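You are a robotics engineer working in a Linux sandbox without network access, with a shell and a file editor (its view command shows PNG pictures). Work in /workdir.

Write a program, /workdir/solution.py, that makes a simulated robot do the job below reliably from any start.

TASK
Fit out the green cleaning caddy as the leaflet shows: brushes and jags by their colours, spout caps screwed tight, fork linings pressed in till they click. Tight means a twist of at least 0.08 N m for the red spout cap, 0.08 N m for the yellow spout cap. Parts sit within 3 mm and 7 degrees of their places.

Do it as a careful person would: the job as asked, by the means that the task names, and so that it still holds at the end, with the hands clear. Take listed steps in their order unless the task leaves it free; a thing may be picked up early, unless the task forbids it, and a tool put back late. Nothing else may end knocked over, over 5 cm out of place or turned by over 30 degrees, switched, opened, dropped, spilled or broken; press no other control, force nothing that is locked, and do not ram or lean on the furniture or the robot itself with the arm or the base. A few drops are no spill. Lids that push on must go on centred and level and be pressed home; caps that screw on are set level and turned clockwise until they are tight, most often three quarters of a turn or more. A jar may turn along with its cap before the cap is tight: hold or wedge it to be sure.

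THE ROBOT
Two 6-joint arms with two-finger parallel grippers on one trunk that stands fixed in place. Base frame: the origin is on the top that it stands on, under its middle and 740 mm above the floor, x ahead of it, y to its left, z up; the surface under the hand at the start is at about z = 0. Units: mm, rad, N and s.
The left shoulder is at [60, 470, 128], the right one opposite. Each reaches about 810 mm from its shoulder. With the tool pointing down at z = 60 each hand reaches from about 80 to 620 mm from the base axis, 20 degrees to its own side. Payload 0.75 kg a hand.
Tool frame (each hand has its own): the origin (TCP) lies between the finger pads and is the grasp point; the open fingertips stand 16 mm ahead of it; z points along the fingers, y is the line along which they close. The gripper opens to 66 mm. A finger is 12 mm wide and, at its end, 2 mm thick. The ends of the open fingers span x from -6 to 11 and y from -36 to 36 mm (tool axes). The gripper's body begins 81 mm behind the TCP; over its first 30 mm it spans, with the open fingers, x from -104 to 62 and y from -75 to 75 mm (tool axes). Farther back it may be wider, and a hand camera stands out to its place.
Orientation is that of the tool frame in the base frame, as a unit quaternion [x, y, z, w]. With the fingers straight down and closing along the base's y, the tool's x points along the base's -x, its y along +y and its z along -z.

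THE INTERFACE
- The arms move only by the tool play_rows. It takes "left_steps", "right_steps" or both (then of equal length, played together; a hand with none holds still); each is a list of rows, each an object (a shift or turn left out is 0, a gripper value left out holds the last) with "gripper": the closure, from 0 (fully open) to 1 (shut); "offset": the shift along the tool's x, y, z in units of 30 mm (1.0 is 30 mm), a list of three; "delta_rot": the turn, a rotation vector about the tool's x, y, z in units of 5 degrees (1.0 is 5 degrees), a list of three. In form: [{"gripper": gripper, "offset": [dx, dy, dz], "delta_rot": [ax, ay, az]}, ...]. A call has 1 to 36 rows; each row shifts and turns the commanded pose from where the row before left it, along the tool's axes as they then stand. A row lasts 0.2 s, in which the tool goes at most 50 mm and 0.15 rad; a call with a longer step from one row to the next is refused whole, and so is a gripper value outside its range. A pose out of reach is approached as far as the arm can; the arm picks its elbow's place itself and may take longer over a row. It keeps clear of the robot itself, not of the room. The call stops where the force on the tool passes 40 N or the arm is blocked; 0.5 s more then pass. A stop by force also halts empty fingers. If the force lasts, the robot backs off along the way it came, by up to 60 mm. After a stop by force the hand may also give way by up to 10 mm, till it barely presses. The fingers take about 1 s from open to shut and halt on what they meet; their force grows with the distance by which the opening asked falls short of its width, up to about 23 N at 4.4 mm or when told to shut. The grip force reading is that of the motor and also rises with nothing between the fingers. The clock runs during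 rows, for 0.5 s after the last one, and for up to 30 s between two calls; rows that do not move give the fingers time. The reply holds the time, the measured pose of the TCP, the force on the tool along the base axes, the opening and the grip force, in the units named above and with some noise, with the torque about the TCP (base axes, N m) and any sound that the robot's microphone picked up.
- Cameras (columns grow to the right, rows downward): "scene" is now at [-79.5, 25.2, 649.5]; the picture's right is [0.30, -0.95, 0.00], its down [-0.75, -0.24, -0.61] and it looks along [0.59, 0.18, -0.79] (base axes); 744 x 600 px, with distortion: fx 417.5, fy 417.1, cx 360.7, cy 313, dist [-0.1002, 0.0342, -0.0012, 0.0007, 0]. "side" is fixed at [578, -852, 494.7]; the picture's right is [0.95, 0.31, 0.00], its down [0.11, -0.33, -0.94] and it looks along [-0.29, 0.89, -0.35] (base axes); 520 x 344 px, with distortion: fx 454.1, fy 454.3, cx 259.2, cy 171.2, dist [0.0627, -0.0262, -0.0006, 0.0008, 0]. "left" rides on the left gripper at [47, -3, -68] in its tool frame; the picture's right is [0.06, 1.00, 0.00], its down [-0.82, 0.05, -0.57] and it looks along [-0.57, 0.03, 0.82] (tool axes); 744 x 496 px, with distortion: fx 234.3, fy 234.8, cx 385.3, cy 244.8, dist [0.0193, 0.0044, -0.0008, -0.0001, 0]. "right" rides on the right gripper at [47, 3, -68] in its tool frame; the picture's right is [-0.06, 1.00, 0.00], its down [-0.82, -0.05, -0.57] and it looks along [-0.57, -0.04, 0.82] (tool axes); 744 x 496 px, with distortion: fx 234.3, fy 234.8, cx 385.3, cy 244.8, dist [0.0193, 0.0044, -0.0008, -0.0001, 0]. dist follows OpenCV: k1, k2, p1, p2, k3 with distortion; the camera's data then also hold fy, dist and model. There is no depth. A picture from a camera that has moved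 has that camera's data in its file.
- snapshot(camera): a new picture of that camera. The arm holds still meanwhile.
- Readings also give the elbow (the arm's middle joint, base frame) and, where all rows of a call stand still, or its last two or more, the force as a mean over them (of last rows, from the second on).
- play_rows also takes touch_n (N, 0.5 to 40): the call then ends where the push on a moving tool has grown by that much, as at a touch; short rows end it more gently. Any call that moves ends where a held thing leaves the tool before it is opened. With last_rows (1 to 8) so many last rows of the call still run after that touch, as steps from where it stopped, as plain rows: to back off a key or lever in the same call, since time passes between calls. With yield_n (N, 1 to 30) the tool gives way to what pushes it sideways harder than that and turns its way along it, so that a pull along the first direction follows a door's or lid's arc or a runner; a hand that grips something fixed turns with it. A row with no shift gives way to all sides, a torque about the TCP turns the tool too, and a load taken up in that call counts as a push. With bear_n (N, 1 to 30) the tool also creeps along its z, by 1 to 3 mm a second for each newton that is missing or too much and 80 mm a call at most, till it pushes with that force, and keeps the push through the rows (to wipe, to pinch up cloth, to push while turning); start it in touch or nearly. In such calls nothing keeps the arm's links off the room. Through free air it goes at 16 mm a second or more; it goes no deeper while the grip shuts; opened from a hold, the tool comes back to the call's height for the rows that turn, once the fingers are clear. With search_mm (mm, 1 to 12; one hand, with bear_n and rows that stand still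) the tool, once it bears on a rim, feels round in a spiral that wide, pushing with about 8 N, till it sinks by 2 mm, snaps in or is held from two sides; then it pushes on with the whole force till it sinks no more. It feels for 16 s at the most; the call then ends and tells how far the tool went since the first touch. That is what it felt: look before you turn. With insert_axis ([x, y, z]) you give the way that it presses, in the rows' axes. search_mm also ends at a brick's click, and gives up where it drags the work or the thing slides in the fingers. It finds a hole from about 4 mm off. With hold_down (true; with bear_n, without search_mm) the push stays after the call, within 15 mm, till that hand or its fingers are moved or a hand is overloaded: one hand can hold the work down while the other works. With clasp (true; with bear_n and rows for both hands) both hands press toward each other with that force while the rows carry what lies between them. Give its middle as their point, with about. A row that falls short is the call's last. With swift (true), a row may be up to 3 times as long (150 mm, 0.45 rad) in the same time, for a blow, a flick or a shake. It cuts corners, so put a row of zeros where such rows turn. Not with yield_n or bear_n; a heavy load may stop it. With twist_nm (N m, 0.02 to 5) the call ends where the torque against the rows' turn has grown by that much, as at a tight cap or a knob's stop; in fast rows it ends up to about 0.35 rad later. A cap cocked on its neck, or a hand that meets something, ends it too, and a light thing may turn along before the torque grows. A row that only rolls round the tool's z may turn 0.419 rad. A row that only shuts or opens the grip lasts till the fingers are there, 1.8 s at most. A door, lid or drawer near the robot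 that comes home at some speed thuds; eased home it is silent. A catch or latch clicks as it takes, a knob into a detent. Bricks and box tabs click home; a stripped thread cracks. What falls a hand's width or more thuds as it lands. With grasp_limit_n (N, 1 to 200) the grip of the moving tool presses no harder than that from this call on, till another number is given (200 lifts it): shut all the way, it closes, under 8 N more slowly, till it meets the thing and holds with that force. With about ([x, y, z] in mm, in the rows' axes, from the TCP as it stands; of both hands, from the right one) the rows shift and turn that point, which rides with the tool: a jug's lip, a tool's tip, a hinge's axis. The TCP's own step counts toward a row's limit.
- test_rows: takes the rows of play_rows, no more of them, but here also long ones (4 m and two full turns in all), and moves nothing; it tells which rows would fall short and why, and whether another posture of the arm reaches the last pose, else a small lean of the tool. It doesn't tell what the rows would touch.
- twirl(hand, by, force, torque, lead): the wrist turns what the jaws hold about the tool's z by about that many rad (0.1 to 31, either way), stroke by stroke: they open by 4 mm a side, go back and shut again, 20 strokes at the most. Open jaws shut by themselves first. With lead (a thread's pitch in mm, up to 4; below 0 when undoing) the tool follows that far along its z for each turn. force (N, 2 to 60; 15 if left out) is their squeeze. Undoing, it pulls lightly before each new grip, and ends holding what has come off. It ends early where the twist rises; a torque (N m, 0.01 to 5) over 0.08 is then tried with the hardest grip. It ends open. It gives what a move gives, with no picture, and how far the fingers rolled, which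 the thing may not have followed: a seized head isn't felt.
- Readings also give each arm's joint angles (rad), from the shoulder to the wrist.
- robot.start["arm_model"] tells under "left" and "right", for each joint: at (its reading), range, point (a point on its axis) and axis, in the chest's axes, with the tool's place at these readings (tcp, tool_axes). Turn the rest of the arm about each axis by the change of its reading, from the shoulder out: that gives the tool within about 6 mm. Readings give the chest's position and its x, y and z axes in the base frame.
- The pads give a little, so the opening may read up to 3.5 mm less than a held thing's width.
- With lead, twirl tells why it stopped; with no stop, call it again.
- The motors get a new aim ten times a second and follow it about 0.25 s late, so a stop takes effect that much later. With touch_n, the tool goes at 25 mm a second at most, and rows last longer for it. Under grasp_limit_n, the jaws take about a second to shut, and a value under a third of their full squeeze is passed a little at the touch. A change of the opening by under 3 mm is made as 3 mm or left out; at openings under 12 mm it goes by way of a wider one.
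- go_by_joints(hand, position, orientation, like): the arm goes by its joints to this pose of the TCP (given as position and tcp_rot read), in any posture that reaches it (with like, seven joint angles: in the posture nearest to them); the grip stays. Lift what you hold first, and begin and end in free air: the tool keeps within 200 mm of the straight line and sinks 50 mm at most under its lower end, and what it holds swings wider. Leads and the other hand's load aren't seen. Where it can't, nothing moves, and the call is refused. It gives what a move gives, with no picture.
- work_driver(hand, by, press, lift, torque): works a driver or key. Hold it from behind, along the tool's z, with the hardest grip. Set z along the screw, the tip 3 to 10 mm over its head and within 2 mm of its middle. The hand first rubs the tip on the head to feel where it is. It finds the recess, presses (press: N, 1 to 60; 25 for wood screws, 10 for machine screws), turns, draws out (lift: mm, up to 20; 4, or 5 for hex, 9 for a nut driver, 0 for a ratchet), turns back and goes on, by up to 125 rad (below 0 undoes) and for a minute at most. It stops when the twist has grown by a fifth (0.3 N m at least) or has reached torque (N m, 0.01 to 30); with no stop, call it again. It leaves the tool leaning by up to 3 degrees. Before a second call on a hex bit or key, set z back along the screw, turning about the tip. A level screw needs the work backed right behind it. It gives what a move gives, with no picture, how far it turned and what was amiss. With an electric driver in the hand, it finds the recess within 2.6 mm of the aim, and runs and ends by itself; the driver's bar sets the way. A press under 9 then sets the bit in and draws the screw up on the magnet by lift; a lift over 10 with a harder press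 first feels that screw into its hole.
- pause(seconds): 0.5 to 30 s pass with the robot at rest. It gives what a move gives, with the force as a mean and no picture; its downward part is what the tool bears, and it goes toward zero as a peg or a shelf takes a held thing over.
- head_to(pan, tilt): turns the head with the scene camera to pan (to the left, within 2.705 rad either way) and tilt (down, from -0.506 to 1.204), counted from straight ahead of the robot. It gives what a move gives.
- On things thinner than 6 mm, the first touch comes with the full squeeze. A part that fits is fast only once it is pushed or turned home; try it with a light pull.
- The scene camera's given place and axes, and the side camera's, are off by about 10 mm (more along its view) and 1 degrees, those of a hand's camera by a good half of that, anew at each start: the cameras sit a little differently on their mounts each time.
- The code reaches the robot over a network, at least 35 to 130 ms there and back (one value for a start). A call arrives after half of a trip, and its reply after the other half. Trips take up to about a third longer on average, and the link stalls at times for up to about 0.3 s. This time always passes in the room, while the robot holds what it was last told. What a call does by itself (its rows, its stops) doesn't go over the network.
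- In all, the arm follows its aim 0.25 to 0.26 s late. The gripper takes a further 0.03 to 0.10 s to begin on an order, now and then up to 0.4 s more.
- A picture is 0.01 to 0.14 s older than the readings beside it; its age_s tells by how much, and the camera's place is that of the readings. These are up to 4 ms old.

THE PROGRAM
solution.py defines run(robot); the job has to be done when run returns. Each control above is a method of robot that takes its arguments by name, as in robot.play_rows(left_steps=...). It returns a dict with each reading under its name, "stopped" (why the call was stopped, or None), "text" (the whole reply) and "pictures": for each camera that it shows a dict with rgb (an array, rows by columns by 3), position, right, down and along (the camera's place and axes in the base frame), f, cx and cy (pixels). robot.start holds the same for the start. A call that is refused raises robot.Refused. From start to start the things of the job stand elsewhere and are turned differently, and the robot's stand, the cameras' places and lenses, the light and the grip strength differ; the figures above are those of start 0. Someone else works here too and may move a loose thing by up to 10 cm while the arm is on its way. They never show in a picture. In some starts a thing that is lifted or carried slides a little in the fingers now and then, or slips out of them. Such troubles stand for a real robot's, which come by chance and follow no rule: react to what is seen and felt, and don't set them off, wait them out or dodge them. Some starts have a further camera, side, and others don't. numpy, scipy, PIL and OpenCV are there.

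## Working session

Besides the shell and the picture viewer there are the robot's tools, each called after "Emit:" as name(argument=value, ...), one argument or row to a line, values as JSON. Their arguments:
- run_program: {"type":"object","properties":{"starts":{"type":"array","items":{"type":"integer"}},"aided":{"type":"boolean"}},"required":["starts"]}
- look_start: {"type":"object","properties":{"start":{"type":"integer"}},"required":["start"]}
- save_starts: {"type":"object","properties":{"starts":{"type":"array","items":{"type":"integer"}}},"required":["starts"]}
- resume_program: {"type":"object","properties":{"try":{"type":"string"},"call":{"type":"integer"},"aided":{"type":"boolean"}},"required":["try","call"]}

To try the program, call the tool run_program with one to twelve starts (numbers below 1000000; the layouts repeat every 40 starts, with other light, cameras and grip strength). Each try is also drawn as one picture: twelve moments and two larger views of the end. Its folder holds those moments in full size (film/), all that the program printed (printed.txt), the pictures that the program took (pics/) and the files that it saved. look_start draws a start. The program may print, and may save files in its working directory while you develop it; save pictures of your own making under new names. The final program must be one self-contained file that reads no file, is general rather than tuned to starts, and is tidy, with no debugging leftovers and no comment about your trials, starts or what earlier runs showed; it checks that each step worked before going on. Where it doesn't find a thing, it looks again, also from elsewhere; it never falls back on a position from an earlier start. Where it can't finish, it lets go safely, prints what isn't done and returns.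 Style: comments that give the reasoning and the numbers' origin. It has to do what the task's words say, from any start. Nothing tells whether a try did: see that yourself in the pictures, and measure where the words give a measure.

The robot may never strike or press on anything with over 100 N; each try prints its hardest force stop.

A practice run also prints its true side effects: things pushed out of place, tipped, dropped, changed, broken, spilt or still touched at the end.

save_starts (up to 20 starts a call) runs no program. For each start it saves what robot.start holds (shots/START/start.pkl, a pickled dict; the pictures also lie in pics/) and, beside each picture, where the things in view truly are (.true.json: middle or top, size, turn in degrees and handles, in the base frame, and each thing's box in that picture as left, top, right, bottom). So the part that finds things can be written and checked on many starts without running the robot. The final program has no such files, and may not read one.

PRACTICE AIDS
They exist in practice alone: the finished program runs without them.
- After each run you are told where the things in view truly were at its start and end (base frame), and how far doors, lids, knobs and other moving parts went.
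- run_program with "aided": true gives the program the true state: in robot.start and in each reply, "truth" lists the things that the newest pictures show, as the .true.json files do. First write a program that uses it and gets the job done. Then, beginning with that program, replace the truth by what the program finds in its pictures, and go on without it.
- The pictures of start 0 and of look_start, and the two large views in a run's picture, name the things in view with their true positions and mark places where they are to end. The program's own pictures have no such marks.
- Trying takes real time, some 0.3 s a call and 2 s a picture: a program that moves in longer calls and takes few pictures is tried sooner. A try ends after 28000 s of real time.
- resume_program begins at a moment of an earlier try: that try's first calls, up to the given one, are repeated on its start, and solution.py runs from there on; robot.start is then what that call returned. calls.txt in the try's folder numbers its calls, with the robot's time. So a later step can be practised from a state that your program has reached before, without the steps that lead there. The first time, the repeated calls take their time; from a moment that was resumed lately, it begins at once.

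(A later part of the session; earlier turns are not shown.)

```bash
cd /workdir; cat src/50_arms.py src/40_hand.py src/45_models.py
```

```text
# ======================================================================================
# One arm: its readings, its moves and its camera
# ======================================================================================


STANDOFF = 45.0  # the fingers come at a part, and leave it, along their own axis from this far


def pose_of(position, quaternion):
    T = shift(*position)
    T[:3, :3] = Rotation.from_quat(quaternion).as_matrix()
    return T


def eased(count):
    """Fractions of a move, row by row, that start and end gently."""
    speeds = np.minimum(np.minimum(np.arange(count), np.arange(count)[::-1]) + 1.0, 3)
    return np.cumsum(speeds) / speeds.sum()


class Arm:
    """Poses and joint angles handed to an Arm are true ones: it allows for the errors of its readings."""

    ROW_MM, ROW_RAD = 44.0, 0.13  # within a row's limits, with room for the lead
    MOST_ROWS = 36

    def __init__(self, robot, hand):
        self.robot, self.hand = robot, hand
        self.set_errors(np.zeros(14))
        self.bias = np.zeros(6)  # the lead that this arm has turned out to need beyond lead()
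        self.held, self.pinch = None, None  # the part in the fingers, and how they have it
        self.grip = self.taken = None  # its pose in the tool's frame: as last seen, and as it was taken or last slid
        self.strained = False  # the part has been pushed since it was taken
        self.adrift = True  # the motors' aim is not known exactly
        self.sounds = ""  # what the microphone has picked up during this arm's calls
        self.barred = []  # joint angles that the robot has refused, or that no way led to
        self.trail = []  # the stops of its last route
        self.read(robot.start)
        self.aim = forward(hand, self.q)
        self.told_mount = inv(self.aim) @ View(robot.start["pictures"][hand]).camera
        self.mount, self.mounted = self.told_mount, False

    def read(self, reply):
        """Takes the readings; the pose's digits sharpen the joint angles, which come in mrad."""
        self.reply = reply
        q = np.delete(reply[self.hand + "_joint angles"], 2) * JOINT_SIGNS[self.hand]
        told = pose_of(reply[self.hand + "_position"], reply[self.hand + "_tcp_rot"])
        weight = 0.0003 / np.array([0.08] * 3 + [0.0006] * 3)
        J = jacobian(self.hand, q) * weight[:, None]
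        self.q = q + np.linalg.solve(J.T @ J + np.eye(6), J.T @ (difference(told, forward(self.hand, q)) * weight))
        self.width = reply[self.hand + "_grip_width"]
        self.force = np.array(reply[self.hand + "_contact_force"])

    def set_errors(self, errors):
        """The joints' zero errors, the shift and tilt of the arm's foot, and the shift of its hand."""
        foot = shift(*SHOULDER[self.hand])
        self.offset, self.base, self.tip = errors[:6], foot @ step(np.r_[errors[6:11], 0]) @ inv(foot), shift(*errors[11:])
        self.trim = np.eye(4)  # what is left of the errors in the posture of the latest picture

    def forward(self, joints):
        return self.base @ forward(self.hand, joints) @ self.tip @ self.trim

    def inverse(self, tool):
        return inverse(self.hand, inv(self.base) @ tool @ inv(self.tip @ self.trim))

    @property
    def joints(self):
        return self.q + self.offset

    @property
    def tool(self):
        return self.forward(self.joints)

    def camera(self, q):
        return self.forward(q + self.offset) @ self.mount

    def call(self, control, **arguments):
        reply = getattr(self.robot, control)(**arguments)
        self.read(reply)
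        self.sounds += reply.get("heard") or ""
        if reply["stopped"] or "out of reach" in reply["text"]:
            self.aim, self.adrift = forward(self.hand, self.q), True  # a stop leaves the arm aiming about where it is
        return reply

    def rows(self, rows, **options):
        return self.call("play_rows", **{self.hand + "_steps": rows}, **options)

    def play(self, aims, still=0, **options):
        """Takes the motors' aim through these poses; returns the last reply."""
        rows, passed, start = [], [], self.aim
        for aim in aims:
            v = unstep(inv(self.aim) @ aim)
            count = int(max(np.linalg.norm(v[:3]) / 49, np.linalg.norm(v[3:]) / 0.148)) + 1
            for k in range(count):
                row = unstep(inv(step(v * k / count)) @ step(v * (k + 1) / count))
                rows.append({"offset": (row[:3] / 30).tolist(), "delta_rot": (row[3:] / (5 * DEG)).tolist()})
            passed += [aim] * count
            self.aim = aim
        passed += [self.aim] * still
        rows += [{} for _ in range(still)]
        for first in range(0, len(rows), self.MOST_ROWS):
            batch = rows[first:first + self.MOST_ROWS]
            # A row that falls short would put all later rows off course, so longer moves are tested first.
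            verdict = self.robot.test_rows(**{self.hand + "_steps": batch})["text"] if len(batch) > 4 else ""
            if "fall short" in verdict:
                note("SHORT", verdict)  # DEV
                self.barred.append(inverse(self.hand, passed[first + int(re.search(r"row (\d+)", verdict).group(1)) - 1]) + self.offset)
                self.aim, self.adrift = passed[first - 1] if first else start, True
                raise Setback("the arm can't go that way")
            reply = self.rows(batch, **options)
            if reply["stopped"]:
                break
        return reply

    def follow(self, path, learn=0.4, **options):
        """Moves through true joint angles, one set a row, and takes a share of its miss into the bias."""
        aims, last, heading = [], self.joints, np.zeros(6)
        for q in path:
            heading = np.clip(heading + (q - last) / 0.002, -1, 1)
            aims.append(forward(self.hand, q - self.offset + lead(q, heading) + self.bias))
            last = q
        reply = self.play(aims, **options)
        if not reply["stopped"]:
            self.bias = np.clip(self.bias + learn * np.clip(last - self.joints, -0.012, 0.012), -0.03, 0.03)
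        return reply

    def paced(self, path, row_mm):
        """Joint angles row by row along a finely given path."""
        tools = forward(self.hand, path)
        turned = np.einsum("nij,nij->n", tools[1:, :3, :3], tools[:-1, :3, :3])
        cost = np.maximum(np.linalg.norm(np.diff(tools[:, :3, 3], axis=0), axis=1) / row_mm,
                          np.arccos(np.clip((turned - 1) / 2, -1, 1)) / (self.ROW_RAD * min(1, row_mm / 15)))
        run = np.r_[0, np.cumsum(cost + 1e-9)]
        count = int(np.ceil(run[-1] + min(2, run[-1])))
        return np.array([np.interp(eased(count) * run[-1], run, joint) for joint in path.T]).T

    def line(self, target, row_mm=20.0, **options):
        """Moves the tool straight to a pose."""
        if self.adrift:
            self.anchor()
        here = self.tool
        way = difference(target, here)
        path = self.inverse(np.array([nudged(here, way * s) for s in np.linspace(0, 1, 25)]))
        if np.isnan(path).any():
            raise Setback("a pose is out of reach")
        return self.follow(self.paced(path, row_mm), **options)

    def travel(self, stops):
        """Moves through sets of joint angles, easing off at each."""
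        self.trail = stops
        legs = [self.paced(np.linspace(a, b, 30), self.ROW_MM) for a, b in zip(stops, stops[1:])]
        return self.follow(np.vstack(legs))

    def settle(self, target, within=1.0, point=(0, 0, 0), tries=4):
        """Repeats a short move until a point of the tool has come that close to where it belongs."""
        for _ in range(tries):
            if np.linalg.norm(apply(self.tool, point) - apply(target, point)) < within:
                return
            self.follow([self.inverse(target)], still=1)

    def approach(self, target, touch_n):
        """Moves straight to a pose among other things, gently, with a pause to correct the aim."""
        way = difference(target, self.tool)
        reply = self.line(nudged(target, -way * 8 / max(8, np.linalg.norm(way[:3]))), 5, touch_n=touch_n)
        return reply if reply["stopped"] else self.line(target, 3, touch_n=touch_n)

    def withdraw(self, start):
        """Backs off along the fingers from about this pose, as far as the joints allow."""
        tools = np.array([start @ shift(0, 0, -back) for back in np.linspace(STANDOFF, 0, 6)])
        self.line(tools[in_range(self.hand, self.inverse(tools), 0.02).argmax()], 10)

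    def wipe(self, tools):
        """Moves through poses, one a row, whatever stands in the way: the soft joints give about 1 mm for each newton."""
        path = self.inverse(np.array(tools))
        if np.isnan(path).any():
            raise Setback("a pose is out of reach")
        self.follow(path, learn=0)

    def yielding(self, point):
        """How a point of the tool gives way for each mm that a push from below lifts it."""
        levers = np.array([apply(self.forward(self.joints + change), point) for change in np.eye(6) / 1000]) - apply(self.tool, point)
        way = levers.T @ (levers[:, 2] / JOINT_STIFFNESS)
        return way / way[2]

    def press(self, force, **options):
        """Bears straight down, whichever way the tool leans."""
        reply = self.rows([{}] * 6, bear_n=force, insert_axis=(-self.tool[2, :3]).tolist(), **options)
        self.adrift = True
        return reply

    def anchor(self):
        """Has the arm stay where it is, pushing on nothing. Rows only add to the aim, so it drifts after stops."""
        self.aim, self.adrift = forward(self.hand, self.q + lead(self.q, 0) + self.bias), False
        self.call("go_by_joints", hand=self.hand, position=self.aim[:3, 3].tolist(),
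                  orientation=Rotation.from_matrix(self.aim[:3, :3]).as_quat().tolist(),
                  like=np.insert(self.q * JOINT_SIGNS[self.hand], 2, 0).tolist())

    def open_to(self, width, **options):
        return self.rows([{"gripper": float(np.clip(1 - width / FULL_OPENING, 0, 1))}], **options)

    def look(self):
        """A picture from the hand's camera, placed where that camera truly is."""
        view = View(self.robot.snapshot(camera=self.hand)["pictures"][self.hand])
        q = inverse(self.hand, view.camera @ inv(self.told_mount))
        if np.abs(q - self.q).max() < 0.05:
            self.q = q  # the picture's pose is newer and finer than the last readings
        self.trim = np.eye(4)
        view.arm, view.q, view.camera = self, self.q, self.camera(self.q)
        view.blockers = [(fingers(round(self.width)), inv(self.mount))]
        return view

    def calibrate_mount(self, view):
        """Finds how the camera sits on the hand from the outline of the open fingers."""
        solid = finger_lines(FULL_OPENING)
        view.camera, view.blockers = self.told_mount, []
        outline = Outline(view, solid, np.eye(4), limit=80)
        brightness = np.log(cv2.GaussianBlur(view.rgb.astype(np.float32).mean(2), (0, 0), 1.5) + 10)
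        points, best = apply(inv(view.camera), outline.points), np.zeros(3)
        for pitch, count in (((2, 2, 3), 8), ((0.7, 0.7, 1), 3)):
            grid = best + np.array(list(itertools.product(range(-count, count + 1), repeat=3))) * pitch
            uv = view.pixels(points - grid[:, None])
            inner, outer = (view.sample(uv + side * outline.across, brightness) for side in (4, -4))
            best = grid[np.clip(inner - outer, -0.7, 0.7).mean(1).argmin()]  # dark inside, light outside
        view.camera = camera = view.camera @ shift(*best)
        fit = Fit([view], solid, lambda x: camera @ step(x) @ inv(camera), [3] * 3 + [0.01] * 3, reaches=(8, 6, 4, 3))
        note("mount", "%.2f" % fit.support, unstep(inv(self.told_mount) @ inv(fit.pose) @ camera))  # DEV
        if fit.support > 0.55:
            self.mount, self.mounted = inv(fit.pose) @ camera, True
        view.camera, view.blockers = self.tool @ self.mount, [(fingers(round(self.width)), inv(self.mount))]
# ======================================================================================
# The gripper's shape, measured in the hand cameras' pictures (tool frame)
# ======================================================================================

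FULL_OPENING = 66.0


class Setback(Exception):
    """A step did not come off; the job looks again and has another go at it."""


def finger_lines(width):
    """Stretches of the fingers' outline as their own camera sees it, y counted out from the pad."""
    stretches = [((14.56, 15.5, -15), (8.38, 1.8, 16), -0.45, 0.93), ((8.04, 0, 16.08), (-1.56, 0, 16.19), 0.15, 0.85),
                 ((-1.56, 0, 16.19), (-21.69, 5.56, -40), 0.05, 1.1), ((-8.89, 19.85, -30), (-0.15, 9.75, -5), -0.2, 0.2),
                 ((3.11, 1.87, -5), (10.19, 6.34, -43.7), 0.65, 0.93)]
    marks = []
    for side in (1, -1):
        for a, b, *ends in stretches:
            points = np.add(a, np.outer(ends[::side], np.subtract(b, a))) + (0, width / 2, 0)
            marks.append(Mark(points * (1, side, 1), (0.57, 0, -0.82)))
    return Solid([box((0, 1), (0, 1), (-300, -299))], marks, spacing=1.0)


@functools.lru_cache(maxsize=None)
def fingers(width):
    """Both fingers, a little generous, for what they hide in a picture."""
    blade = [(9, 0, 17), (-2, 0, 17), (9, 2.5, 17), (-2, 2.5, 17), (22, 25, -45), (26, 5, -45), (-24, 5, -45), (-22, 25, -45)]
    root = list(itertools.product((-26, 30), (5, 32), (-40, -66)))
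    return Solid([Piece(np.add(corners, (0, width / 2, 0)) * (1, side, 1))
                  for corners in (blade, root) for side in (1, -1)], spacing=50)


@functools.lru_cache(maxsize=None)
def gripper(width):
    """The whole hand up to the wrist. Its body is given 3 mm more than it has, its fingers none."""
    blade = [(8.5, 0, 16), (-2, 0, 16), (8.5, 2.3, 16), (-2, 2.3, 16), (23, 27, -45), (29, 6, -45), (-24, 6, -45), (-21, 27, -45)]
    root = list(itertools.product((-24, 29), (6, 28), (-45, -70)))
    jaws = [Piece(np.add(corners, (0, width / 2, 0)) * (1, side, 1)) for corners in (blade, root) for side in (1, -1)]
    rail, motor = box((-24, 28), (-78, 78), (-67, -103)), box((-60, 25), (-23, 23), (-82, -165))
    cameras = [box((25, 66), (-10, 10), (-66, -95)), box((-115, -57), (-28, 28), (-89, -141))]
    return Solid(jaws + [rail, motor, box((-40, 40), (-40, 40), (-150, -240))] + cameras)
# ======================================================================================
# The shapes of the job, fitted to close pictures from the hand cameras. A part's origin is
# the middle of its foot and its z points up when it is in its place.
# ======================================================================================

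MAT = 12.0  # the mat's top over the table
DECK = 42.0  # the caddy's deck over the table
END_TOP, PIN_TOP = 62.1, 62.5  # the tops of the caddy's two end blocks and of the guide's pin


def caddy_shape():
    """The caddy in its own frame: origin on the table under its middle, y along it, label at -x."""
    pieces = [box((-72, 72), (-150, 150), (MAT, DECK), "green"), lathe([(2.7, DECK), (2.7, PIN_TOP)], "pale", (42, 45), 12)]
    marks = [rectangle((-32, 75), (57.2, 106.2), DECK), rectangle((-30, -102), (35.2, 35.2), DECK),
             rectangle((38, -40), (45.2, 45.2), DECK), ring(25.6, DECK, (-36, -28), 48), ring(4.4, DECK, (42, 105), 16)]
    for side in (1, -1):
        pieces.append(box((-74.6, 74.6), (145.2 * side, 178.6 * side), (MAT, END_TOP), "green", bevel=2.5))
        pieces.append(box((71.7 * side, 74.9 * side), (-150, 150), (MAT, 48.9), "green"))
        marks.append(rectangle((0, 162 * side), (70.8, 16.8), END_TOP))
    return Solid(pieces, [Mark(points, EZ) for points in marks], rounded=True)


def block_shape():
    bands = (("blue", -52.5, -17.5), ("yellow", -17.5, 17.5), ("red", 17.5, 52.5))
    marks = [Mark(ring(2.75, 40, (x, y), 12), EZ) for x in (-15, 15) for y in (-35, 0, 35)]
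    for y in (-17.5, 17.5):
        marks += [Mark([(-28, y, z), (28, y, z)], EZ * (z - 20)) for z in (0, 40)]
        marks += [Mark([(x, y, 0), (x, y, 40)], EX * x) for x in (-28, 28)]
    return Solid([box((-28, 28), ys, (0, 40), colour) for colour, *ys in bands], marks)


def tin_shape():
    return Solid([lathe([(25, 0), (25, 22)], "pale", sides=36), lathe([(25.1, 22), (25.1, 30)], "blue", sides=36)],
                 [Mark(ring(19.5, 30, sides=36), EZ, "pale")] +
                 [Mark(ring(25.1, 22, sides=36)[[k - 1, k]], rot_z((k - 0.5) * np.pi / 18)[:3, 0]) for k in range(36)])


def guide_shape():
    return Solid([lathe([(8.85, 0), (9.45, 4), (9.85, 11.9), (4.55, 30)], "brass")],
                 [Mark(ring(3.1, 30, sides=16), EZ, "black"), Mark(ring(3.1, 0, sides=16), -EZ, "black")])


def bottle_shape(colour, half, shoulder, top, label_half, bands):
    """A square bottle with the same bands (colour, from, to) on all four sides."""
    marks = [Mark(ring(7.8, top), EZ)]
    for quarter in range(4):
        R = rot_z(quarter * np.pi / 2)
        for band, low, high in bands:
            corners = [(half, -label_half, low), (half, label_half, low), (half, label_half, high), (half, -label_half, high)]
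            marks.append(Mark(apply(R, corners), R[:3, 0], band))
    return Solid([box((-half, half), (-half, half), (0, shoulder), colour, bevel=3.2),
                  lathe([(9.7, shoulder - 1), (9.7, top)], colour)], marks, rounded=True)


def cap_shape(colour):
    return Solid([lathe([(13.45, 0), (13.45, 17.4)], colour), lathe([(7, 17.4), (3.9, 23)], colour, sides=16),
                  lathe([(3.9, 23), (1.95, 40)], colour, sides=12)], [Mark(ring(11, 0), -EZ)])


def rod_shape(colour, neck, neck_top, head, head_top, tip, metal):
    """A jag or a brush: a stem, a coloured collar, a neck and a head."""
    return Solid([lathe([(2.3, 0), (2.3, 14)], "brass", sides=12), lathe([(4.5, 14), (4.5, 25.7)], colour, sides=16),
                  lathe([(neck, 25.7), (neck, neck_top)], "brass", sides=8),
                  lathe([(head, neck_top), (head, head_top), (0.5, tip)], metal, sides=16)], spacing=1.5)


def handle_shape():
    return Solid([lathe([(3.9, 0), (3.9, 21.2)], "brass", sides=12), lathe([(7.9, 21.2), (8.9, 29.6), (8.4, 41)], "walnut"),
                  lathe([(8.4, 41), (12, 62), (12, 97), (8, 110)], "walnut")])


def fork_shape():
    def plate(*corners):
        return prism([(side * x, z) for x, z in corners for side in (1, -1)], (-8, 8), "black")
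    horns = [box((25.9 * side, 42 * side), (-8, 8), (107.7, 140), "black") for side in (1, -1)]
    return Solid([plate((35, 0), (35, 45.5), (26.9, 70)), plate((26.9, 70), (42, 100), (42, 107.7))] + horns)


def lining_shape():
    pieces = []
    for side in (1, -1):
        half = [(0, 8.4), (25.3 * side, 8.4), (25.3 * side, 43.4), (19.7 * side, 43.4), (0, 19.1)]
        pieces += [prism(half, (-12.5, 12.5), "orange"), box((-25.3, 25.3), (9.5 * side, 12.5 * side), (0, 8.4), "orange")]
    return Solid(pieces)


def leaflet_shape(ys):
    return Solid([prism([(198, 0), (204, 0), (367, 266), (361, 266)], ys)])


CADDY = caddy_shape()
# What stands fast round the caddy, in the caddy's frame: what things may rest on, and the rest.
TABLE = Solid([box((-420, 440), (-1300, 432), (-60, 0))])
MAT_SHAPE = Solid([box((-113.4, 194), (-429, 428), (-60, MAT))])
RACK_SOCKETS = [(145, y, 18.5) for y in range(-140, 141, 56)]  # where the foot of a part in a holder stands
FORK_SOCKETS, HANDLE_SOCKET = [(135, 235, 15), (135, 305, 15)], (100, -395, 16)
HOLDERS = [Solid([box((134, 156), (-160, 160), (0, 31.5))]), Solid([box((87, 114), (-408.5, -382), (0, 38))]),
           Solid([box((x - 44.5, x + 44.5), (y - 16, y + 16), (0, 38)) for x, y, _ in FORK_SOCKETS])]
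LEAFLETS = [leaflet_shape((-215, 215)), leaflet_shape((-1100, -620))]
OTHER_KIT = Solid([box((-120, 200), (-1200, -442), (0, MAT)), box((-110, 190), (-1200, -477), (MAT, 110))])
WALLS = Solid([box((-700, 600), (453, 600), (-50, 900)), box((495, 600), (-1300, 600), (-50, 900))])
UNSEEN = Solid([box((-330, 440), (-470, 432), (0, 100)), box((85, 185), (217, 323), (0, 160)), box((81, 120), (-414, -376), (0, 130))])
# The robot's own head post and the feet of its arms, in the base frame, and the berth that test_rows gives those feet.
ROBOT_PARTS = [Solid([lathe([(55, 0), (55, 100)], sides=12),
                      Piece(np.vstack([ring(28, 100, sides=12), ring(28, 700, (-90, 0), 12)]))])]
ROBOT_PARTS += [Solid([lathe([(108, 0), (108, 22)], at=shoulder[:2], sides=12), lathe([(88, 22), (66, 180)], at=shoulder[:2], sides=12)])
                for shoulder in SHOULDER.values()]
BERTH = Solid([lathe([(130, 0), (130, 80)], sides=12), lathe([(68, 80), (68, 200)], sides=12)])
```

```bash
cd /workdir; cat src/60_world.py
```

```text
# ======================================================================================
# What is known of the bench, and finding parts in pictures
# ======================================================================================

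class Part:
    def __init__(self, kind):
        self.kind = kind
        self.pose = None  # None while it is lost or in a hand
        self.views = []  # the latest pictures that show it at this pose
        self.lean = LEVEL
        self.place = None  # where it has been fitted
        self.turned = None  # of a cap that the thread has caught: how far it has been turned (rad)
        self.last_seen = np.array([300.0, 0.0, MAT])
        self.shunned = []  # tool poses from which it has been tried in vain

    @property
    def middle(self):
        return apply(self.pose, self.kind.solid.centre)

    @property
    def loose(self):
        return self.pose is not None and self.place is None and self.turned is None

    def lose(self):
        if self.pose is not None:
            self.last_seen, self.pose, self.views, self.place = self.middle, None, [], None


FOUND, SURE = 0.58, 0.7  # true matches score from 0.65 to 0.95, false ones mostly under 0.5
LEVEL, LOOSE, FREE = 0.012, 0.04, 0.25  # how far a part may lean (rad): on a level, in a socket, over an edge
Match = collections.namedtuple("Match", "score pose lean views")
NO_MATCH = Match(0.0, None, LEVEL, [])


def best_of(matches):
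    return max(matches, key=lambda match: match.score, default=NO_MATCH)


class World:
    def __init__(self, survey, places):
        self.survey, self.places = survey, places
        self.parts = [Part(place.kind) for place in places]
        self.surveyed = False
        self.slid = np.eye(4)  # how the caddy has moved since the survey

    @property
    def bench(self):
        """The frame of all that stands fast: the caddy's, as it was found."""
        return self.survey.caddy

    @property
    def caddy(self):
        return self.slid @ self.bench

    def lost(self):
        """The parts that have to be looked for; a cap on its thread goes wherever its bottle does."""
        held = [arm.held for arm in self.survey.arms.values()]
        return [part for part in self.parts if part.pose is None and part not in held and part.turned is None]

    def ground(self):
        return [(solid, self.bench) for solid in (TABLE, MAT_SHAPE)]

    def things(self, without=()):
        """What stands on the ground."""
        parts = [(part.kind.solid, part.pose) for part in self.parts if part.pose is not None and part not in without]
        return [(CADDY, self.caddy)] + [(solid, self.bench) for solid in HOLDERS] + parts

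    def room(self):
        return [(solid, self.bench) for solid in LEAFLETS + [OTHER_KIT, WALLS]] + [(solid, np.eye(4)) for solid in ROBOT_PARTS]

    def obstacles(self, without=()):
        return self.ground() + self.things(without) + self.room()

    def hazards(self, without=()):
        """The obstacles and, until the parts have been found, all the space that they might fill."""
        return self.obstacles(without) + ([] if self.surveyed else [(UNSEEN, self.bench)])

    def level(self, xy):
        """The height of the ground, a fixture or a fitted part; minus infinity off the table."""
        levels = np.full(len(xy), -np.inf)
        for solid, pose in self.ground() + self.things([part for part in self.parts if not part.place]):
            if np.linalg.norm(xy - apply(pose, solid.centre)[:2], axis=1).min() < solid.radius:
                levels = np.max([levels] + [piece.top(xy, pose) for piece in solid.pieces], axis=0)
        return levels

    def sunk(self, part):
        """How far the part has to rise to be clear of the holder, pocket or edge that it sits in."""
        points = apply(part.pose, part.kind.solid.skin[0][::4])
        return np.clip((self.level(points[:, :2]) - points[:, 2]).max(), 0, 45)

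    def prepare(self, view):
        """Takes the light's colour from the bare mat and table, and readies the view for colours."""
        grid = np.mgrid[-300:420:14, -420:420:14].reshape(2, -1).T
        on_mat = MAT_SHAPE.distance(np.c_[grid, np.full(len(grid), MAT)]) < 0.1
        points = apply(self.bench, np.c_[grid, np.where(on_mat, MAT, 0) + 0.5])
        shown = view.shows(points, self.obstacles(), 0)
        colours = view.sample(view.project(points[shown])[None])[0] if shown.any() else view.rgb.reshape(-1, 3)
        if shown.any():
            colours = colours / np.where(on_mat[shown, None], 1, (0.97, 0.81, 0.62))  # the table's wood against the mat
        brightness = colours.mean(1, keepdims=True) + 1
        view.balance(np.median(colours / brightness, axis=0) * np.median(brightness))
        return view

    # ---- rating and fitting a pose

    def best_views(self, part, centre, views, count=3):
        """The views that show most of a place, from close by and from different sides."""
        probes = centre + np.vstack([np.zeros(3), np.eye(3), -np.eye(3)[:2]]) * 0.5 * part.kind.solid.radius
        others, chosen = self.obstacles([part]), []
        worth = np.array([view.shows(probes, others, 0).mean() ** 2 / np.linalg.norm(view.eye - centre) for view in views])
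        while len(chosen) < count and worth.max(initial=0) > 1 / 1200:
            chosen.append(views[worth.argmax()])
            worth *= [min(1, angle_between(view.eye - centre, chosen[-1].eye - centre) / (35 * DEG)) for view in views]
        return chosen

    def afloat(self, kind, pose):
        """How high a pose is over a holder's socket or over bare level ground, and how well that is known; else zero."""
        for foot in apply(self.bench, np.reshape(kind.sockets, (-1, 3))) if pose[2, 2] > 0.98 else ():
            if np.linalg.norm(foot - pose[:3, 3]) < 8:
                return pose[2, 3] - foot[2], 0.1
        corners = apply(pose, kind.solid.corners)
        levels = self.level(corners[::3, :2])
        height = corners[:, 2].min() - levels[0]
        bare = -1 < levels.min() and levels.max() < min(MAT, levels.min()) + 0.5
        return (height, 0.5) if bare and abs(height) < 8 else (0.0, 1.5)

    def rate(self, part, views, pose, lean, reaches=(6, 4, 3), limit=150, sliver=0):
        """Fits a pose of the part to some views, and rates it from 0 to 1 by edges and colours.

        A `sliver` of its key colour, up to that many samples, is not judged: that suits a part that is expected there.
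        """
        kind, solid = part.kind, part.kind.solid
        others = in_the_way(views, apply(pose, solid.centre), solid.radius + 10, self.obstacles([part]))
        height, play = self.afloat(kind, pose)  # what a part stands on tells its height better than a picture does
        spread = [6, 6, 6 if lean == FREE and play > 0.1 else play, lean, lean, 0.2]
        fit = fit_freely(views, solid, shift(0, 0, -height) @ pose, spread, others, solid.centre, reaches=reaches, limit=limit)
        patches = [Patches(view, solid, fit.pose, others, 2, slip) for view, slip in zip(views, fit.slips)]
        colour = sum(p.support * p.share for p in patches) / max(sum(p.share for p in patches), 0.3)
        keyed = np.concatenate([p.suits[p.colours == COLOURS.index(kind.key)] for p in patches])
        doubt = max(0, 0.4 - keyed.mean()) if len(keyed) > sliver else 0.1  # brushes, for one, differ by their collars alone
        doubt += max(0, 0.4 - max(p.share for p in patches)) + 0.03 * max(0, abs(self.afloat(kind, fit.pose)[0]) - 2)
        return Match((fit.support + colour) / 2 - 0.6 * doubt - 0.1 * lean, fit.pose, lean, views)

    def plausible(self, part, match):
        """The match, marked down if it has the part floating or sunk into something."""
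        points = apply(match.pose, part.kind.solid.skin[0][::3])
        gaps = np.min([solid.distance(apply(inv(pose), points)) for solid, pose in self.obstacles([part])], axis=0)
        loose = np.array([solid.distance(apply(inv(pose), points)) for solid, pose in self.things([part]) + self.room()]).min(0)
        upside_down = match.pose[2, 2] < -0.7  # rare, and from afar a block looks the same both ways
        return match._replace(score=match.score - 0.02 * max(0, abs(gaps.min()) - 5) - 2 * np.mean(loose < -1.5) - 0.03 * upside_down)

    def resting_poses(self, kind, xy):
        """The ways that a part may lie at a place: on the level there, or tipped over an edge nearby."""
        rim = ring(0.8 * kind.solid.radius, 0, sides=12)
        levels = np.maximum(0, self.level(np.r_[[xy], xy + rim[:, :2]]))
        downhill = (levels.mean() - levels[1:]) @ rim
        for orientation in (orientation for rest in kind.rests for orientation in kind.yawed(rest)):
            yield kind.laid(orientation, xy, levels[0]), LEVEL
            if 3 < np.ptp(levels) < 20 and np.linalg.norm(downhill) > 1:
                tipped = turn(np.cross(EZ, unit(downhill)) * min(0.33, np.ptp(levels) / kind.solid.radius)) @ orientation
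                yield kind.laid(tipped, xy, levels.min()), FREE

    def guesses(self, part, views, xy, span):
        """For each way that the part may lie, where round xy it best matches the pictures."""
        solid, level = part.kind.solid, max(0, self.level(np.array([xy]))[0])
        others = in_the_way(views, (*xy, level), 2 * solid.radius, self.things([part]) + self.room())
        mm_per_px = np.linalg.norm(views[0].eye - (*xy, level)) / views[0].f
        blur = max(1.5, 0.05 * solid.radius / mm_per_px)  # half a step of yaw moves an edge about that far
        steps = np.arange(-span, span + 1e-6, blur * mm_per_px)
        offsets = np.array([(x, y, 0) for x in steps for y in steps])
        for pose, lean in self.resting_poses(part.kind, xy):
            middle, scores, shares = apply(pose, solid.centre), 0, 0
            for view in views:
                outline, patches = Outline(view, solid, pose, others, 50), Patches(view, solid, pose, others, 5)
                if patches.share > 0.15 and len(outline.uv) >= 6:
                    moves = (view.project(middle + offsets) - view.project(middle))[:, None]
                    scores += patches.share * (view.on_edges(outline.uv + moves, outline.across, blur).mean(1) +
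                                               view.in_colour(patches.uv + moves, patches.colours) @ patches.weights) / 2
                    shares += patches.share
            if shares:
                yield scores.max() / max(shares, 0.4), shift(*offsets[scores.argmax()]) @ pose, lean, blur

    def locate(self, part, views, xy, span):
        """The best match for the part round xy, however it lies."""
        guesses = sorted(self.guesses(part, views[:2], xy, span), key=lambda guess: -guess[0])[:5]
        if not guesses or guesses[0][0] < 0.35:
            return NO_MATCH
        reaches = np.geomspace(max(6, 2.5 * guesses[0][3]), 3, 4).round().astype(int)
        matches = [self.rate(part, views, pose, lean, reaches, 80) for _, pose, lean, _ in guesses]
        best = best_of(matches)
        starts = [best.pose]
        if 0.45 < best.score < SURE:
            middle = shift(*apply(best.pose, part.kind.solid.centre))
            starts += [middle @ turn(sign * 0.25 * axis) @ inv(middle) @ best.pose for axis in (EX, EY) for sign in (1, -1)]
        matches += [self.rate(part, views, pose, FREE, reaches + 1, 80) for pose in starts]
        return best_of(self.plausible(part, match) for match in matches)

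    # ---- finding parts

    def proposals(self, part, view):
        """Places where the picture shows about as much of the part's key colour as it should, with weights."""
        kind, expected = part.kind, part.kind.key_area
        _, _, stats, centres = cv2.connectedComponentsWithStats(cv2.medianBlur(view.mask(kind.key), 3) & view.valid)
        rays = view.rays(centres[1:])
        falls = np.minimum(rays[:, 2], -0.01)
        areas = stats[1:, cv2.CC_STAT_AREA] * ((view.eye[2] - 25) / falls / view.f) ** 2 * (rays @ view.camera[:3, 2]) ** 3
        fitting = (falls < -0.3) & (areas > 0.12 * expected) & (areas < 4 * expected)
        for height in kind.key_heights if fitting.any() else ():
            levels = np.arange(110, -1, -2)
            points = view.eye + rays[fitting, None] * ((levels + height - view.eye[2]) / falls[fitting, None])[..., None]
            landed = levels <= self.level(points[..., :2].reshape(-1, 2)).reshape(-1, len(levels)) + 1
            points = points[np.arange(len(points)), landed.argmax(1)]
            distances = np.linalg.norm(points - view.eye, axis=1)
            good = landed.any(1) & (distances < 520) & view.shows(points, self.obstacles([part]), 0)
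            weights = 200 / np.maximum(distances, 200) / (1 + np.log(areas[fitting] / expected) ** 2)
            # With a known thing behind it, the colour most likely belongs to that.
            behind = view.on_level(centres[1:][fitting], MAT + 2)
            weights[~in_sight(view.eye, behind, self.things([part]) + self.room(), 2)] *= 0.05
            yield from zip(points[good, :2], weights[good])

    def search(self, part, views):
        """The best match for a part in the holders' free sockets or where its colour shows."""
        kind, best = part.kind, NO_MATCH
        for foot in kind.sockets:
            pose = self.bench @ shift(*foot)
            chosen = self.best_views(part, apply(pose, kind.solid.centre) + 0.5 * kind.sunk * EZ, views)
            if chosen and not any(other.pose is not None and apart(other.pose, pose)[0] < 15 for other in self.parts):
                best = best_of([best, self.rate(part, chosen, pose, LOOSE, (8, 6, 4, 3))])
        if best.score > FOUND:
            return best
        span = 6 + 0.6 * kind.solid.radius
        found = [(*xy, weight) for view in views for xy, weight in self.proposals(part, view)]
        found = np.array(found).reshape(-1, 3)
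        for _ in range(5):
            if best.score > SURE or not len(found):
                break
            close = np.linalg.norm(found[:, None, :2] - found[:, :2], axis=2) < span
            group = close[(close @ found[:, 2]).argmax()]
            xy, weight, found = np.average(found[group, :2], 0, found[group, 2]), found[group, 2].sum(), found[~group]
            chosen = self.best_views(part, np.r_[xy, max(0, self.level(xy[None])[0]) + 0.5 * kind.solid.radius], views)
            match = self.locate(part, chosen, xy, span) if chosen else NO_MATCH
            note("    try", kind.name, xy, "w%.1f n%d %.2f" % (weight, len(chosen), match.score), show(part, match))  # DEV
            best = best_of([best, match])
        return best

    def detect(self, views, parts):
        """Looks for those of these parts that are lost: the plainest first, since they hide and mimic others."""
        for part in 2 * sorted(parts, key=lambda part: (not part.kind.sockets, -part.kind.key_area)):
            if part.pose is None:
                match = self.search(part, views)
                note("  detect", part.kind.name, "%.2f" % match.score, show(part, match))  # DEV
                if match.score > FOUND:
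                    _, part.pose, part.lean, part.views = match

    # ---- keeping track of things

    def trim(self, view):
        """Where enough of the caddy shows, takes out what error is left in this very posture.

        That is up to 4 mm. Beyond it, the caddy has been pushed along the mat, with all that is in it.
        """
        arm = view.arm
        others = self.things()[1:] + ([(arm.held.kind.solid, arm.tool @ arm.grip)] if arm.held else [])

        def fit_caddy(sideways, yaw, reaches):
            return fit_freely([view], CADDY, self.caddy, [sideways, sideways, 1.2, 0.4 * DEG, 0.4 * DEG, yaw], others,
                              apply(inv(self.caddy), arm.tool[:3, 3]), reaches=reaches, noise=1.5)

        fit = fit_caddy(1.2, 0.4 * DEG, (7, 5, 4, 3))
        note("  trim %.2f %d" % (fit.support, fit.count), fit.x[:3], np.degrees(fit.x[3:6]), "%.2f" % fit.x[6])  # DEV
        far = np.hypot(*fit.x[:2]) > 3
        if fit.count > 150 and (far or fit.support < 0.8):
            loose = fit_caddy(8, 2 * DEG, (18, 11, 7, 4, 3))
            note("  loose %.2f %d" % (loose.support, loose.count), loose.x[:3], np.degrees(loose.x[3:6]))  # DEV
            if loose.support > max(0.8, fit.support + (-0.02 if far else 0.05)):
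                fit = loose
            if fit is loose and np.hypot(*fit.x[:2]) > 4.5:
                move = on_table(fit.pose) @ inv(self.caddy)
                note("  SLID")  # DEV
                self.slid = move @ self.slid
                for part in self.parts:
                    part.pose = move @ part.pose if part.place else part.pose
        if fit.support > 0.6 and fit.count > 80:
            arm.trim = inv(arm.tool) @ self.caddy @ inv(fit.pose) @ arm.tool
            view.camera = arm.camera(view.q)

    def confirm(self, part, view, close=False):
        """Sharpens the part's pose by a new picture, or marks it lost if it isn't there.

        From `close` by, with the fingers round it, too little of it may show to find it anew or to call it lost.
        """
        match = self.rate(part, [view], part.pose, part.lean, (10, 6, 4, 3), sliver=np.inf if close else 4)
        if match.score < SURE and not close:
            match = best_of([match, self.locate(part, [view], part.middle[:2], 6 + 0.6 * part.kind.solid.radius)])
        note("  confirm", part.kind.name, "%.2f" % match.score, show(part, match))  # DEV
        if match.score < FOUND - 0.08:
            if not close:
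                part.lose()
            return False
        earlier = part.views[:2] if np.linalg.norm(apply(match.pose, part.kind.solid.centre) - part.middle) < 10 else []
        if earlier:
            together = best_of(self.rate(part, [view] + earlier, match.pose, lean, (6, 4, 3), 200) for lean in {match.lean, FREE})
            note("  together", len(together.views), "%.2f" % together.score, show(part, together))  # DEV
            match = together if together.score > min(SURE, match.score - 0.1) else match
        _, part.pose, part.lean, part.views = match
        return True

    def review(self, view, without=()):
        """Looks afresh for any loose part close by whose colours are gone from its place."""
        for part in self.parts:
            if part.loose and part not in without and np.linalg.norm(part.middle - view.eye) < 280:
                patches = Patches(view, part.kind.solid, part.pose, self.obstacles([part]), 2)
                keyed = patches.suits[patches.colours == COLOURS.index(part.kind.key)]
                if patches.share > 0.7 and len(keyed) > 3 and keyed.mean() < 0.3 and not self.confirm(part, view):
                    self.detect([view], [part])

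    def refit_grip(self, view):
        """Finds how the held part sits in the fingers: as it was taken or, if that fits worse, slid or swung.

        A swing shows so little that it is believed only on good evidence, or once the part has been pushed.
        """
        arm = view.arm
        solid, tool = arm.held.kind.squeezed(arm.pinch, arm.width), arm.tool
        pad = shift(*arm.pinch.pad) @ turn(swing(EZ, unit(-tool[2, :3] * (1, 0, 1))))  # with z the way that the part would slide

        def attempt(start, spread):
            fit = Fit([view], solid, lambda x: tool @ pad @ step(x) @ start @ inv(pad) @ arm.taken, spread,
                      self.things(), reaches=(12, 8, 5, 3) if spread[0] > 0.9 else (6, 4, 3), limit=200, noise=1.0)
            return Match((fit.support + Patches(view, solid, fit.pose, self.things()).support) / 2, fit.pose, FREE, [view])

        # The pads fix the part's y and its turns about x and z.
        match = attempt(np.eye(4), (0.8, 0.3, 0.8, 0.012, 0.025, 0.015))
        starts = [(0, 0)] if match.score > 0.78 else itertools.product((0, 5, 11), (0, -0.25, 0.25))
        slid = best_of(attempt(shift(0, 0, slide) @ rot_y(swung), (1, 0.5, 4, 0.03, 0.15, 0.04)) for slide, swung in starts)
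        note("  grip %.2f %.2f" % (match.score, slid.score), *(grip_text(arm, inv(tool) @ m.pose) for m in (match, slid)))  # DEV
        arm.grip = inv(tool) @ match.pose
        if slid.score > max(match.score + (0.02 if arm.strained else 0.08), 0.55):
            arm.grip = arm.taken = inv(tool) @ slid.pose
        view.blockers.append((solid, inv(arm.mount) @ arm.grip))

    def refit_seated(self, part, view):
        """Sharpens the pose of a fitted part, which has no more than its play to move in."""
        others = in_the_way([view], part.middle, part.kind.solid.radius, self.obstacles([part]))
        fit = fit_freely([view], part.kind.solid, part.pose, (0.7, 0.7, 0.5, 0.008, 0.008, 0.015), others, reaches=(5, 4, 3), noise=1.0)
        note("  host %.2f %d" % (fit.support, fit.count), fit.x[:3], np.degrees(fit.x[3:6]))  # DEV
        if fit.support > 0.5:
            part.pose = fit.pose
```

```bash
cd /workdir/dev; cat q1.py; cat vw.py; cat hooks.py; cat p6.py; cat sb.sh f.sh
```

```text
from vw import *
import sys,core
for run,xy,az in (('024_start48',(340.6,519.6),19),('024_start49',(338,438),-13),('024_start50',(352,535),22)):
    S=list(states(run))
    d=next(d for d in S if any(n=='fork' and P is None for n,P,_ in d['parts']) and not d['held'])
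    job=job_at(run,d['k']);W=job.world
    p=next(p for p in W.parts if p.kind.name=='fork' and p.pose is None)
    T=W.bench@inv(core.truth_caddy())
    p.pose=T@p.kind.laid(rot_z((az+90)*DEG)@FLAT,xy,12);print(core.show(p,core.Match(1,p.pose,0,0)))
    pl=job.PL['left fork']
    plan=core.Plan(W,job.arms,p,pl,job.goal(pl))
    print(run,d['k'],'picks',[len(list(plan.picks(w,()))) for w in core.WAYS])
    poses,values,onward=plan.parking
    print(' parking',len(poses),np.isfinite(values).sum(),[np.isfinite(onward[h]).sum() for h in onward], 'togoal',np.isfinite(plan.to_goal).sum())
    G=p.kind.grasps
    for w in core.WAYS[:2]:
        for k,pk in plan.picks(w,()):
            print('   ',k,G[k].pinch.point,pk.arm.hand,'%.1f'%pk.cost,onward[pk.arm.hand][k],G[k].tool[:3,2].round(2))
    tools,_,g,_=plan.holds(p.pose[None],G,.75)
    arm=job.arms['left']
    for t,k in zip(tools,g):
        op=min(66,G[k].pinch.width+9)
        print(G[k].pinch.point,t[:3,2].round(2),t[:3,0].round(2),'post %.1f'%core.posture_cost(arm,t[None])[0],'ground %.1f'%gripper(op).gaps(t[None],W.ground(),12)[0],'things %.1f'%gripper(op).gaps(t[None],W.things([p])+W.room(),12)[0],'back %.1f'%gripper(op).gaps(core.backed_off(t)[None],W.things([p])+W.room(),12)[0])
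    break
from viz import *
import types,rec,pickle,core
KINDS={p.kind.name:p.kind for p in leaflet()}
def states(run):
    f=open(f'/workdir/runs/{run}/views.pkl','rb')
    while True:
        try: yield pickle.load(f)
        except EOFError: return
def views(run,test=lambda d:True):
    A={h:types.SimpleNamespace(hand=h) for h in HANDS};D={d['k']:d for d in states(run) if test(d)}
    for k,(n,a,r) in enumerate(rec.records(run)):
        if k not in D: continue
        d=D[k];v=View(rec.decode(r)['pictures'][d['hand']])
        v.__dict__.update(d);v.arm=A[d['hand']];v.blockers=[(fingers(round(v.width)),inv(v.mount))];v.run=run;v.state=d
        yield v
def pose_in(v,name):
    if v.held==name: return v.tool@v.grip
    L=[P for n,P,_ in v.parts if n==name and P is not None]
    return min(L,key=lambda P:np.linalg.norm(P[:3,3]-v.tool[:3,3])) if L else None
def others(v,name=None):
    P0=pose_in(v,name) if name else None
    return [(KINDS[n].solid,P) for n,P,_ in v.parts if P is not None and P is not P0]+([(KINDS[v.held].solid,v.tool@v.grip)] if v.held and v.held!=name else [])
def job_at(run,k):
    """a Job as it was at the last picture up to call k"""
    import live
    S=list(states(run));d=([d for d in S if d['k']<=k] or S[:1])[-1];r=rec.Replay(run);r.n=d['k'];r.truth=d['truth'];core.ROBOT[0]=r;core.load_truth(int(run.split('start')[1]))
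    job=core.Job(r);S=core.Survey(job.arms,d['first']);S.x=d['x'];S.adopt(S.x);W=job.world=core.World(S,list(core.leaflet()));W.surveyed=True
    PL={p.name:p for p in W.places}
    for p,(n,P,pl) in zip(W.parts,d['parts']):
        p.pose=P;p.place=PL.get(pl)
    for h,a in d['arms'].items():
        A=job.arms[h];A.q,A.mount,A.width,A.grip,A.taken,A.trim=a['q'],a['mount'],a['width'],a['grip'],a['taken'],a['trim']
        A.held=None if a['held'] is None else W.parts[a['held']];A.pinch=a['pinch'] and core.Pinch(*a['pinch'])
    job.PL=PL
    return job
def view_at(job,run,k):
    v=next(views(run,lambda d:d['k']==k));v.arm=job.arms[v.hand];return job.world.prepare(v)
"""Logging hooks for the DEV lines."""
import time as _time, json as _json, glob as _glob, os as _os, re as _re
ROBOT=[None]; TRUE0=[]; SURVEY=[None]
def note(*a):
    if ROBOT[0] is not None: ROBOT[0].note('%5.0f'%_time.process_time(),*a)
def pose_text(T): return '(%.1f,%.1f,%.1f t%.1f a%d y%.1f)'%(*T[:3,3],np.degrees(np.arccos(min(1,abs(T[2,2])))),np.degrees(np.arctan2(T[1,2],T[0,2])),np.degrees(np.arctan2(-T[0,1],T[1,1])))
_NAMES={'three colour tip block':'tip block','patch tin':'patch tin','brass rod guide':'brass guide','wooden rod handle':'rod handle','caddy fork':'fork','orange fork lining':'fork lining','square solvent bottle':'solvent bottle','square oil bottle':'oil bottle','red spout cap':'red cap','yellow spout cap':'yellow cap'}
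for _c in('red','yellow','blue'): _NAMES[_c+' bore brush']=_c+' brush';_NAMES[_c+' patch jag']=_c+' jag'
def load_truth(s):
    TRUE0[:]=[t for f in _glob.glob(f'/workdir/shots/{s%40}/pics/*.true.json') for t in _json.load(open(f))['things']]
def truth_caddy():
    return shift(310,190+min(t['centre'][1] for t in TRUE0 if t['name']=='caddy fork')-425,0)
_init=Survey.__init__
def _spy(self,*a):
    _init(self,*a);SURVEY[0]=self
Survey.__init__=_spy
def to_true(T): return truth_caddy()@inv(SURVEY[0].caddy)@T
def show(part,m):
    if m.pose is None: return 'none'
    T=to_true(m.pose);c=apply(T,part.kind.solid.centre);T[:3,3]=c;s=pose_text(T)+' lean'*int(m.lean>.1)+' DOWN'*int(m.pose[2,2]<-.7)
    L=[t for t in list(getattr(ROBOT[0],'truth',None) or [])+TRUE0 if _NAMES.get(t['name'])==part.kind.name]
    if L:
        t=min(L,key=lambda t:np.linalg.norm(c-t['centre']));d=c-t['centre']
        s+=(' err %.1f,%.1f,%.1f t%d'%(*d,t['tilt'])) if np.linalg.norm(d)<30 else ' FAR'
    return s
def grip_text(arm,grip):
    pad=shift(*arm.pinch.pad);v=unstep(inv(pad)@grip@inv(arm.taken)@pad)
    return '[%.1f %.1f %.1f | %.1f %.1f %.1f]'%(*v[:3],*np.degrees(v[3:]))
def vtext(v): return '[%.1f %.1f %.1f | %.1f %.1f %.1f]'%(*v[:3],*np.degrees(v[3:]))
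def chosen_places(places):
    try: only=_json.load(open('/workdir/dev/only.json')).get(str(START[0]))
    except Exception: only=None
    return [p for p in places if not only or any(o in p.name for o in only)]
START=[0]
import pickle as _pickle
_look=Bench.look
LIVE=[False]
def _state(job):
    w=job.world
    return dict(k=job.robot.n,parts=[(p.kind.name,p.pose,p.place and p.place.name) for p in w.parts],caddy=w.caddy,truth=job.robot.truth,x=w.survey.x,first=w.survey.first_guess,
      arms={h:dict(q=a.q,mount=a.mount,width=a.width,held=w.parts.index(a.held) if a.held else None,grip=a.grip,taken=a.taken,pinch=a.pinch and tuple(a.pinch),trim=a.trim) for h,a in job.arms.items()})
def _spylook(self,arm,about=()):
    v=_look(self,arm,about)
    if LIVE[0] and self.world.surveyed:
        d=_state(self);d.update(hand=arm.hand,f=v.f,centre=v.centre,camera=v.camera,q=v.q,tool=arm.tool,width=arm.width,mount=arm.mount,trim=arm.trim,held=arm.held and arm.held.kind.name,grip=arm.grip,about=[p.kind.name for p in about if p])
        _pickle.dump(d,open('views.pkl','ab'))
    return v
Bench.look=_spylook
def shortfall(job,arm,place):
    held=arm.tool@arm.grip
    return difference(held,place.kind.spun_like(job.goal(place),held))
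def _test(name):
    try: return name in _json.load(open('/workdir/dev/tests.json')).get(str(START[0]),[])
    except Exception: return False
_screw=Job.screw_tight;_count=collections.Counter()
def _once(name,n=1):
    _count[name]+=_test(name);return _test(name) and _count[name]==n
def _screwspy(self,arm,part,place):
    global THREAD
    keep=THREAD
    if _once('undo'): THREAD=30.
    try: return _screw(self,arm,part,place)
    finally: THREAD=keep
Job.screw_tight=_screwspy
_inspect=Job.inspect
def _inspectspy(self,part,place,view):
    ok=_inspect(self,part,place,view)
    if place.fix=='screw':
        if _once('blind1') or _once('blind2',2): return False
        if _once('lift',2) or _once('lift0'):
            arm=self.arms['left'];note('TEST lifts the bottle');arm.open_to(CAP_OPENING);T=self.turning_pose(arm,place)
            self.go(arm,backed_off(T));arm.line(T,6);arm.open_to(0);arm.line(raised(T,75),8)
            arm.line(shift(30,-130,75)@T,15);arm.line(shift(30,-130,-4)@T,8);arm.open_to(CAP_OPENING);arm.withdraw(arm.tool)
            if _test('topple'): arm.open_to(0);arm.line(shift(30,-170,50)@T,15);arm.line(shift(30,-170,-5)@T,10);arm.line(shift(-30,-125,-5)@T,10) if 0 else arm.line(shift(30,-125,-5)@T,6);arm.line(raised(arm.tool,60));arm.open_to(CAP_OPENING)
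            raise Setback('test')
    return ok
Job.inspect=_inspectspy
_insert=Job.insert
def _insertspy(self,arm,place,pose):
    if _once('drop '+place.kind.name):
        note('TEST drops');T=self.world.bench@shift(-20,290,70)@turn(np.array([.0,.5,0]))@rot_z(START[0])
        P=min((T@t for t in place.kind.turns),key=lambda P:posture_cost(arm,(P@inv(arm.grip))[None])[0])
        self.go(arm,P@inv(arm.grip));arm.open_to(50);arm.open_to(0);self.check_hold(arm)
    return _insert(self,arm,place,pose)
Job.insert=_insertspy
_travel=Arm.travel;_rows=Arm.rows;_slipped=set();_rng=[None];_slip=[None]
def _travelspy(self,stops):
    if _rng[0] is None: _rng[0]=np.random.default_rng(START[0])
    key=self.held and id(self.held)
    if self.held and key not in _slipped and _test('slips'):
        _slipped.add(key)
        if _rng[0].random()<(.6 if not _test('always') else 1): _slip[0]=int(_rng[0].choice([3,4,4,4,5,6,7,8,11,12,18]))
    try: return _travel(self,stops)
    finally: _slip[0]=None
def _rowsspy(self,rows,**o):
    if _slip[0] is None or len(rows)<6: return _rows(self,rows,**o)
    k=min(_slip[0],len(rows)-3)-1;_slip[0]=None
    rows=[dict(r) for r in rows[:k+3]];rows[k]['gripper']=float(np.clip(1-(self.pinch.width+8)/66,0,1))
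    _rows(self,rows);note('TEST slips',self.held.kind.name,'row',k,pose_text(self.tool))
    _rows(self,[{}]*2)
    r=dict(_rows(self,[{'gripper':1.}]));r['stopped']='test';self.aim,self.adrift=forward(self.hand,self.q),True
    return r
Arm.travel=_travelspy;Arm.rows=_rowsspy
"""p6.py mode n kinds... : share of random poses with no pick"""
from core import *
import sys,types,rec,time,c5,cv2,pickle
mode,N=sys.argv[1],int(sys.argv[2]);rng=np.random.default_rng(int(os.environ.get('SEED',0)))
A={h:Arm(rec.Replay('016_start40'),h) for h in HANDS}
def setup(name,y0):
    W=World(types.SimpleNamespace(caddy=shift(310,y0,0),arms=A),list(leaflet()));W.surveyed=True;done={}
    for pl,p in zip(W.places,W.parts):
        goal=(done[pl.host].pose if pl.host else W.caddy)@pl.pose
        if pl.kind.name==name: break
        p.pose,p.place=goal,pl;done[pl.name]=p
    used=[]
    for q in W.parts:
        if q is not p and q.pose is None and q.kind.sockets:
            f=next(f for f in q.kind.sockets[::-1] if f not in used);used.append(f);q.pose=W.bench@shift(*f)
    return W,p,pl,goal
if __name__=='__main__':
  out=[]
  for name in sys.argv[3:]:
    res=[];t0=time.time()
    while len(res)<N:
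        if mode=='start':
            a=list(c5.R[name].values())[rng.integers(len(c5.R[name]))];xy=np.array(a[:2])+rng.uniform(-30,30,2);y0=a[4]
        else: xy=rng.uniform((-200,-420),(190,420));y0=rng.choice([140,190,190,240,290])
        W,p,pl,goal=setup(name,y0);k=p.kind
        rests=[r for r in k.rests if mode!='start' or ((abs(r[2,2])<.7)==(a[3]>45) and r[2,2]>-.7 and (k is not LINING or abs(r[2,0])<.5))]
        O=rot_z(rng.uniform(0,7))@rests[rng.integers(len(rests))];P=k.laid(O,xy+(310,y0),0)
        lv=W.level(apply(P,k.solid.corners)[:,:2])
        if lv.min()<-1 or np.ptp(lv)>.5 or lv.max()>(MAT+1 if mode=='start' else DECK+1): continue
        P=raised(P,lv.max());gap=k.solid.gaps(raised(P,1)[None],W.things()[lv.max()>MAT+1 and 1 or 0:]+W.room(),30)[0]
        if gap<(7 if mode=='start' else 1): continue
        p.pose=P;plan=Plan(W,A,p);way=next((i for i,way in enumerate(WAYS) for _ in plan.picks(way,())),None)
        res.append((name,xy,y0,P,gap,way is not None,way))
    bad=[r for r in res if not r[5]];out+=res
    print(name,'no pick %d/%d'%(len(bad),N),np.bincount([r[6] for r in res if r[5]]),'%.1fs each'%((time.time()-t0)/N),[(*map(int,r[1]),int(r[2]),'z%.1f'%r[3][2,2],'g%d'%r[4]) for r in bad][:9],flush=True)
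  pickle.dump(out,open('p6_%s_%d.pkl'%(mode,os.getpid()),'wb'))
#!/bin/sh
# setbacks of a batch, with repeats counted
for r in /workdir/runs/$1_start*; do printf "%s: " "${r##*start}"; grep -E "SETBACK|CRASH|hindrance|nudge" $r/log.txt | sed -E 's/^ *([0-9]+) +[0-9.]+ +([0-9]+ )? *(SETBACK )?(the )?/\1 /' | awk '{k=$1;$1="";if($0==p){c++}else{if(p!="")printf "%s%s%s; ",pk,p,(c>1?" x" c:"");p=$0;pk=k;c=1}}END{if(p!="")printf "%s%s%s",pk,p,(c>1?" x" c:"");print ""}' | cut -c1-${W:-900}; done
#!/bin/sh
# f.sh 022_start95 from to [exclude]
awk -v a=$2 -v b=$3 '$1>=a && $1<=b' /workdir/runs/$1/log.txt | grep -v "${4:-trim\|    try}" | sed -E 's/^ *([0-9]+) +[0-9.]+ +([0-9]+ )? */\1 /' | cut -c1-${W:-140}
```

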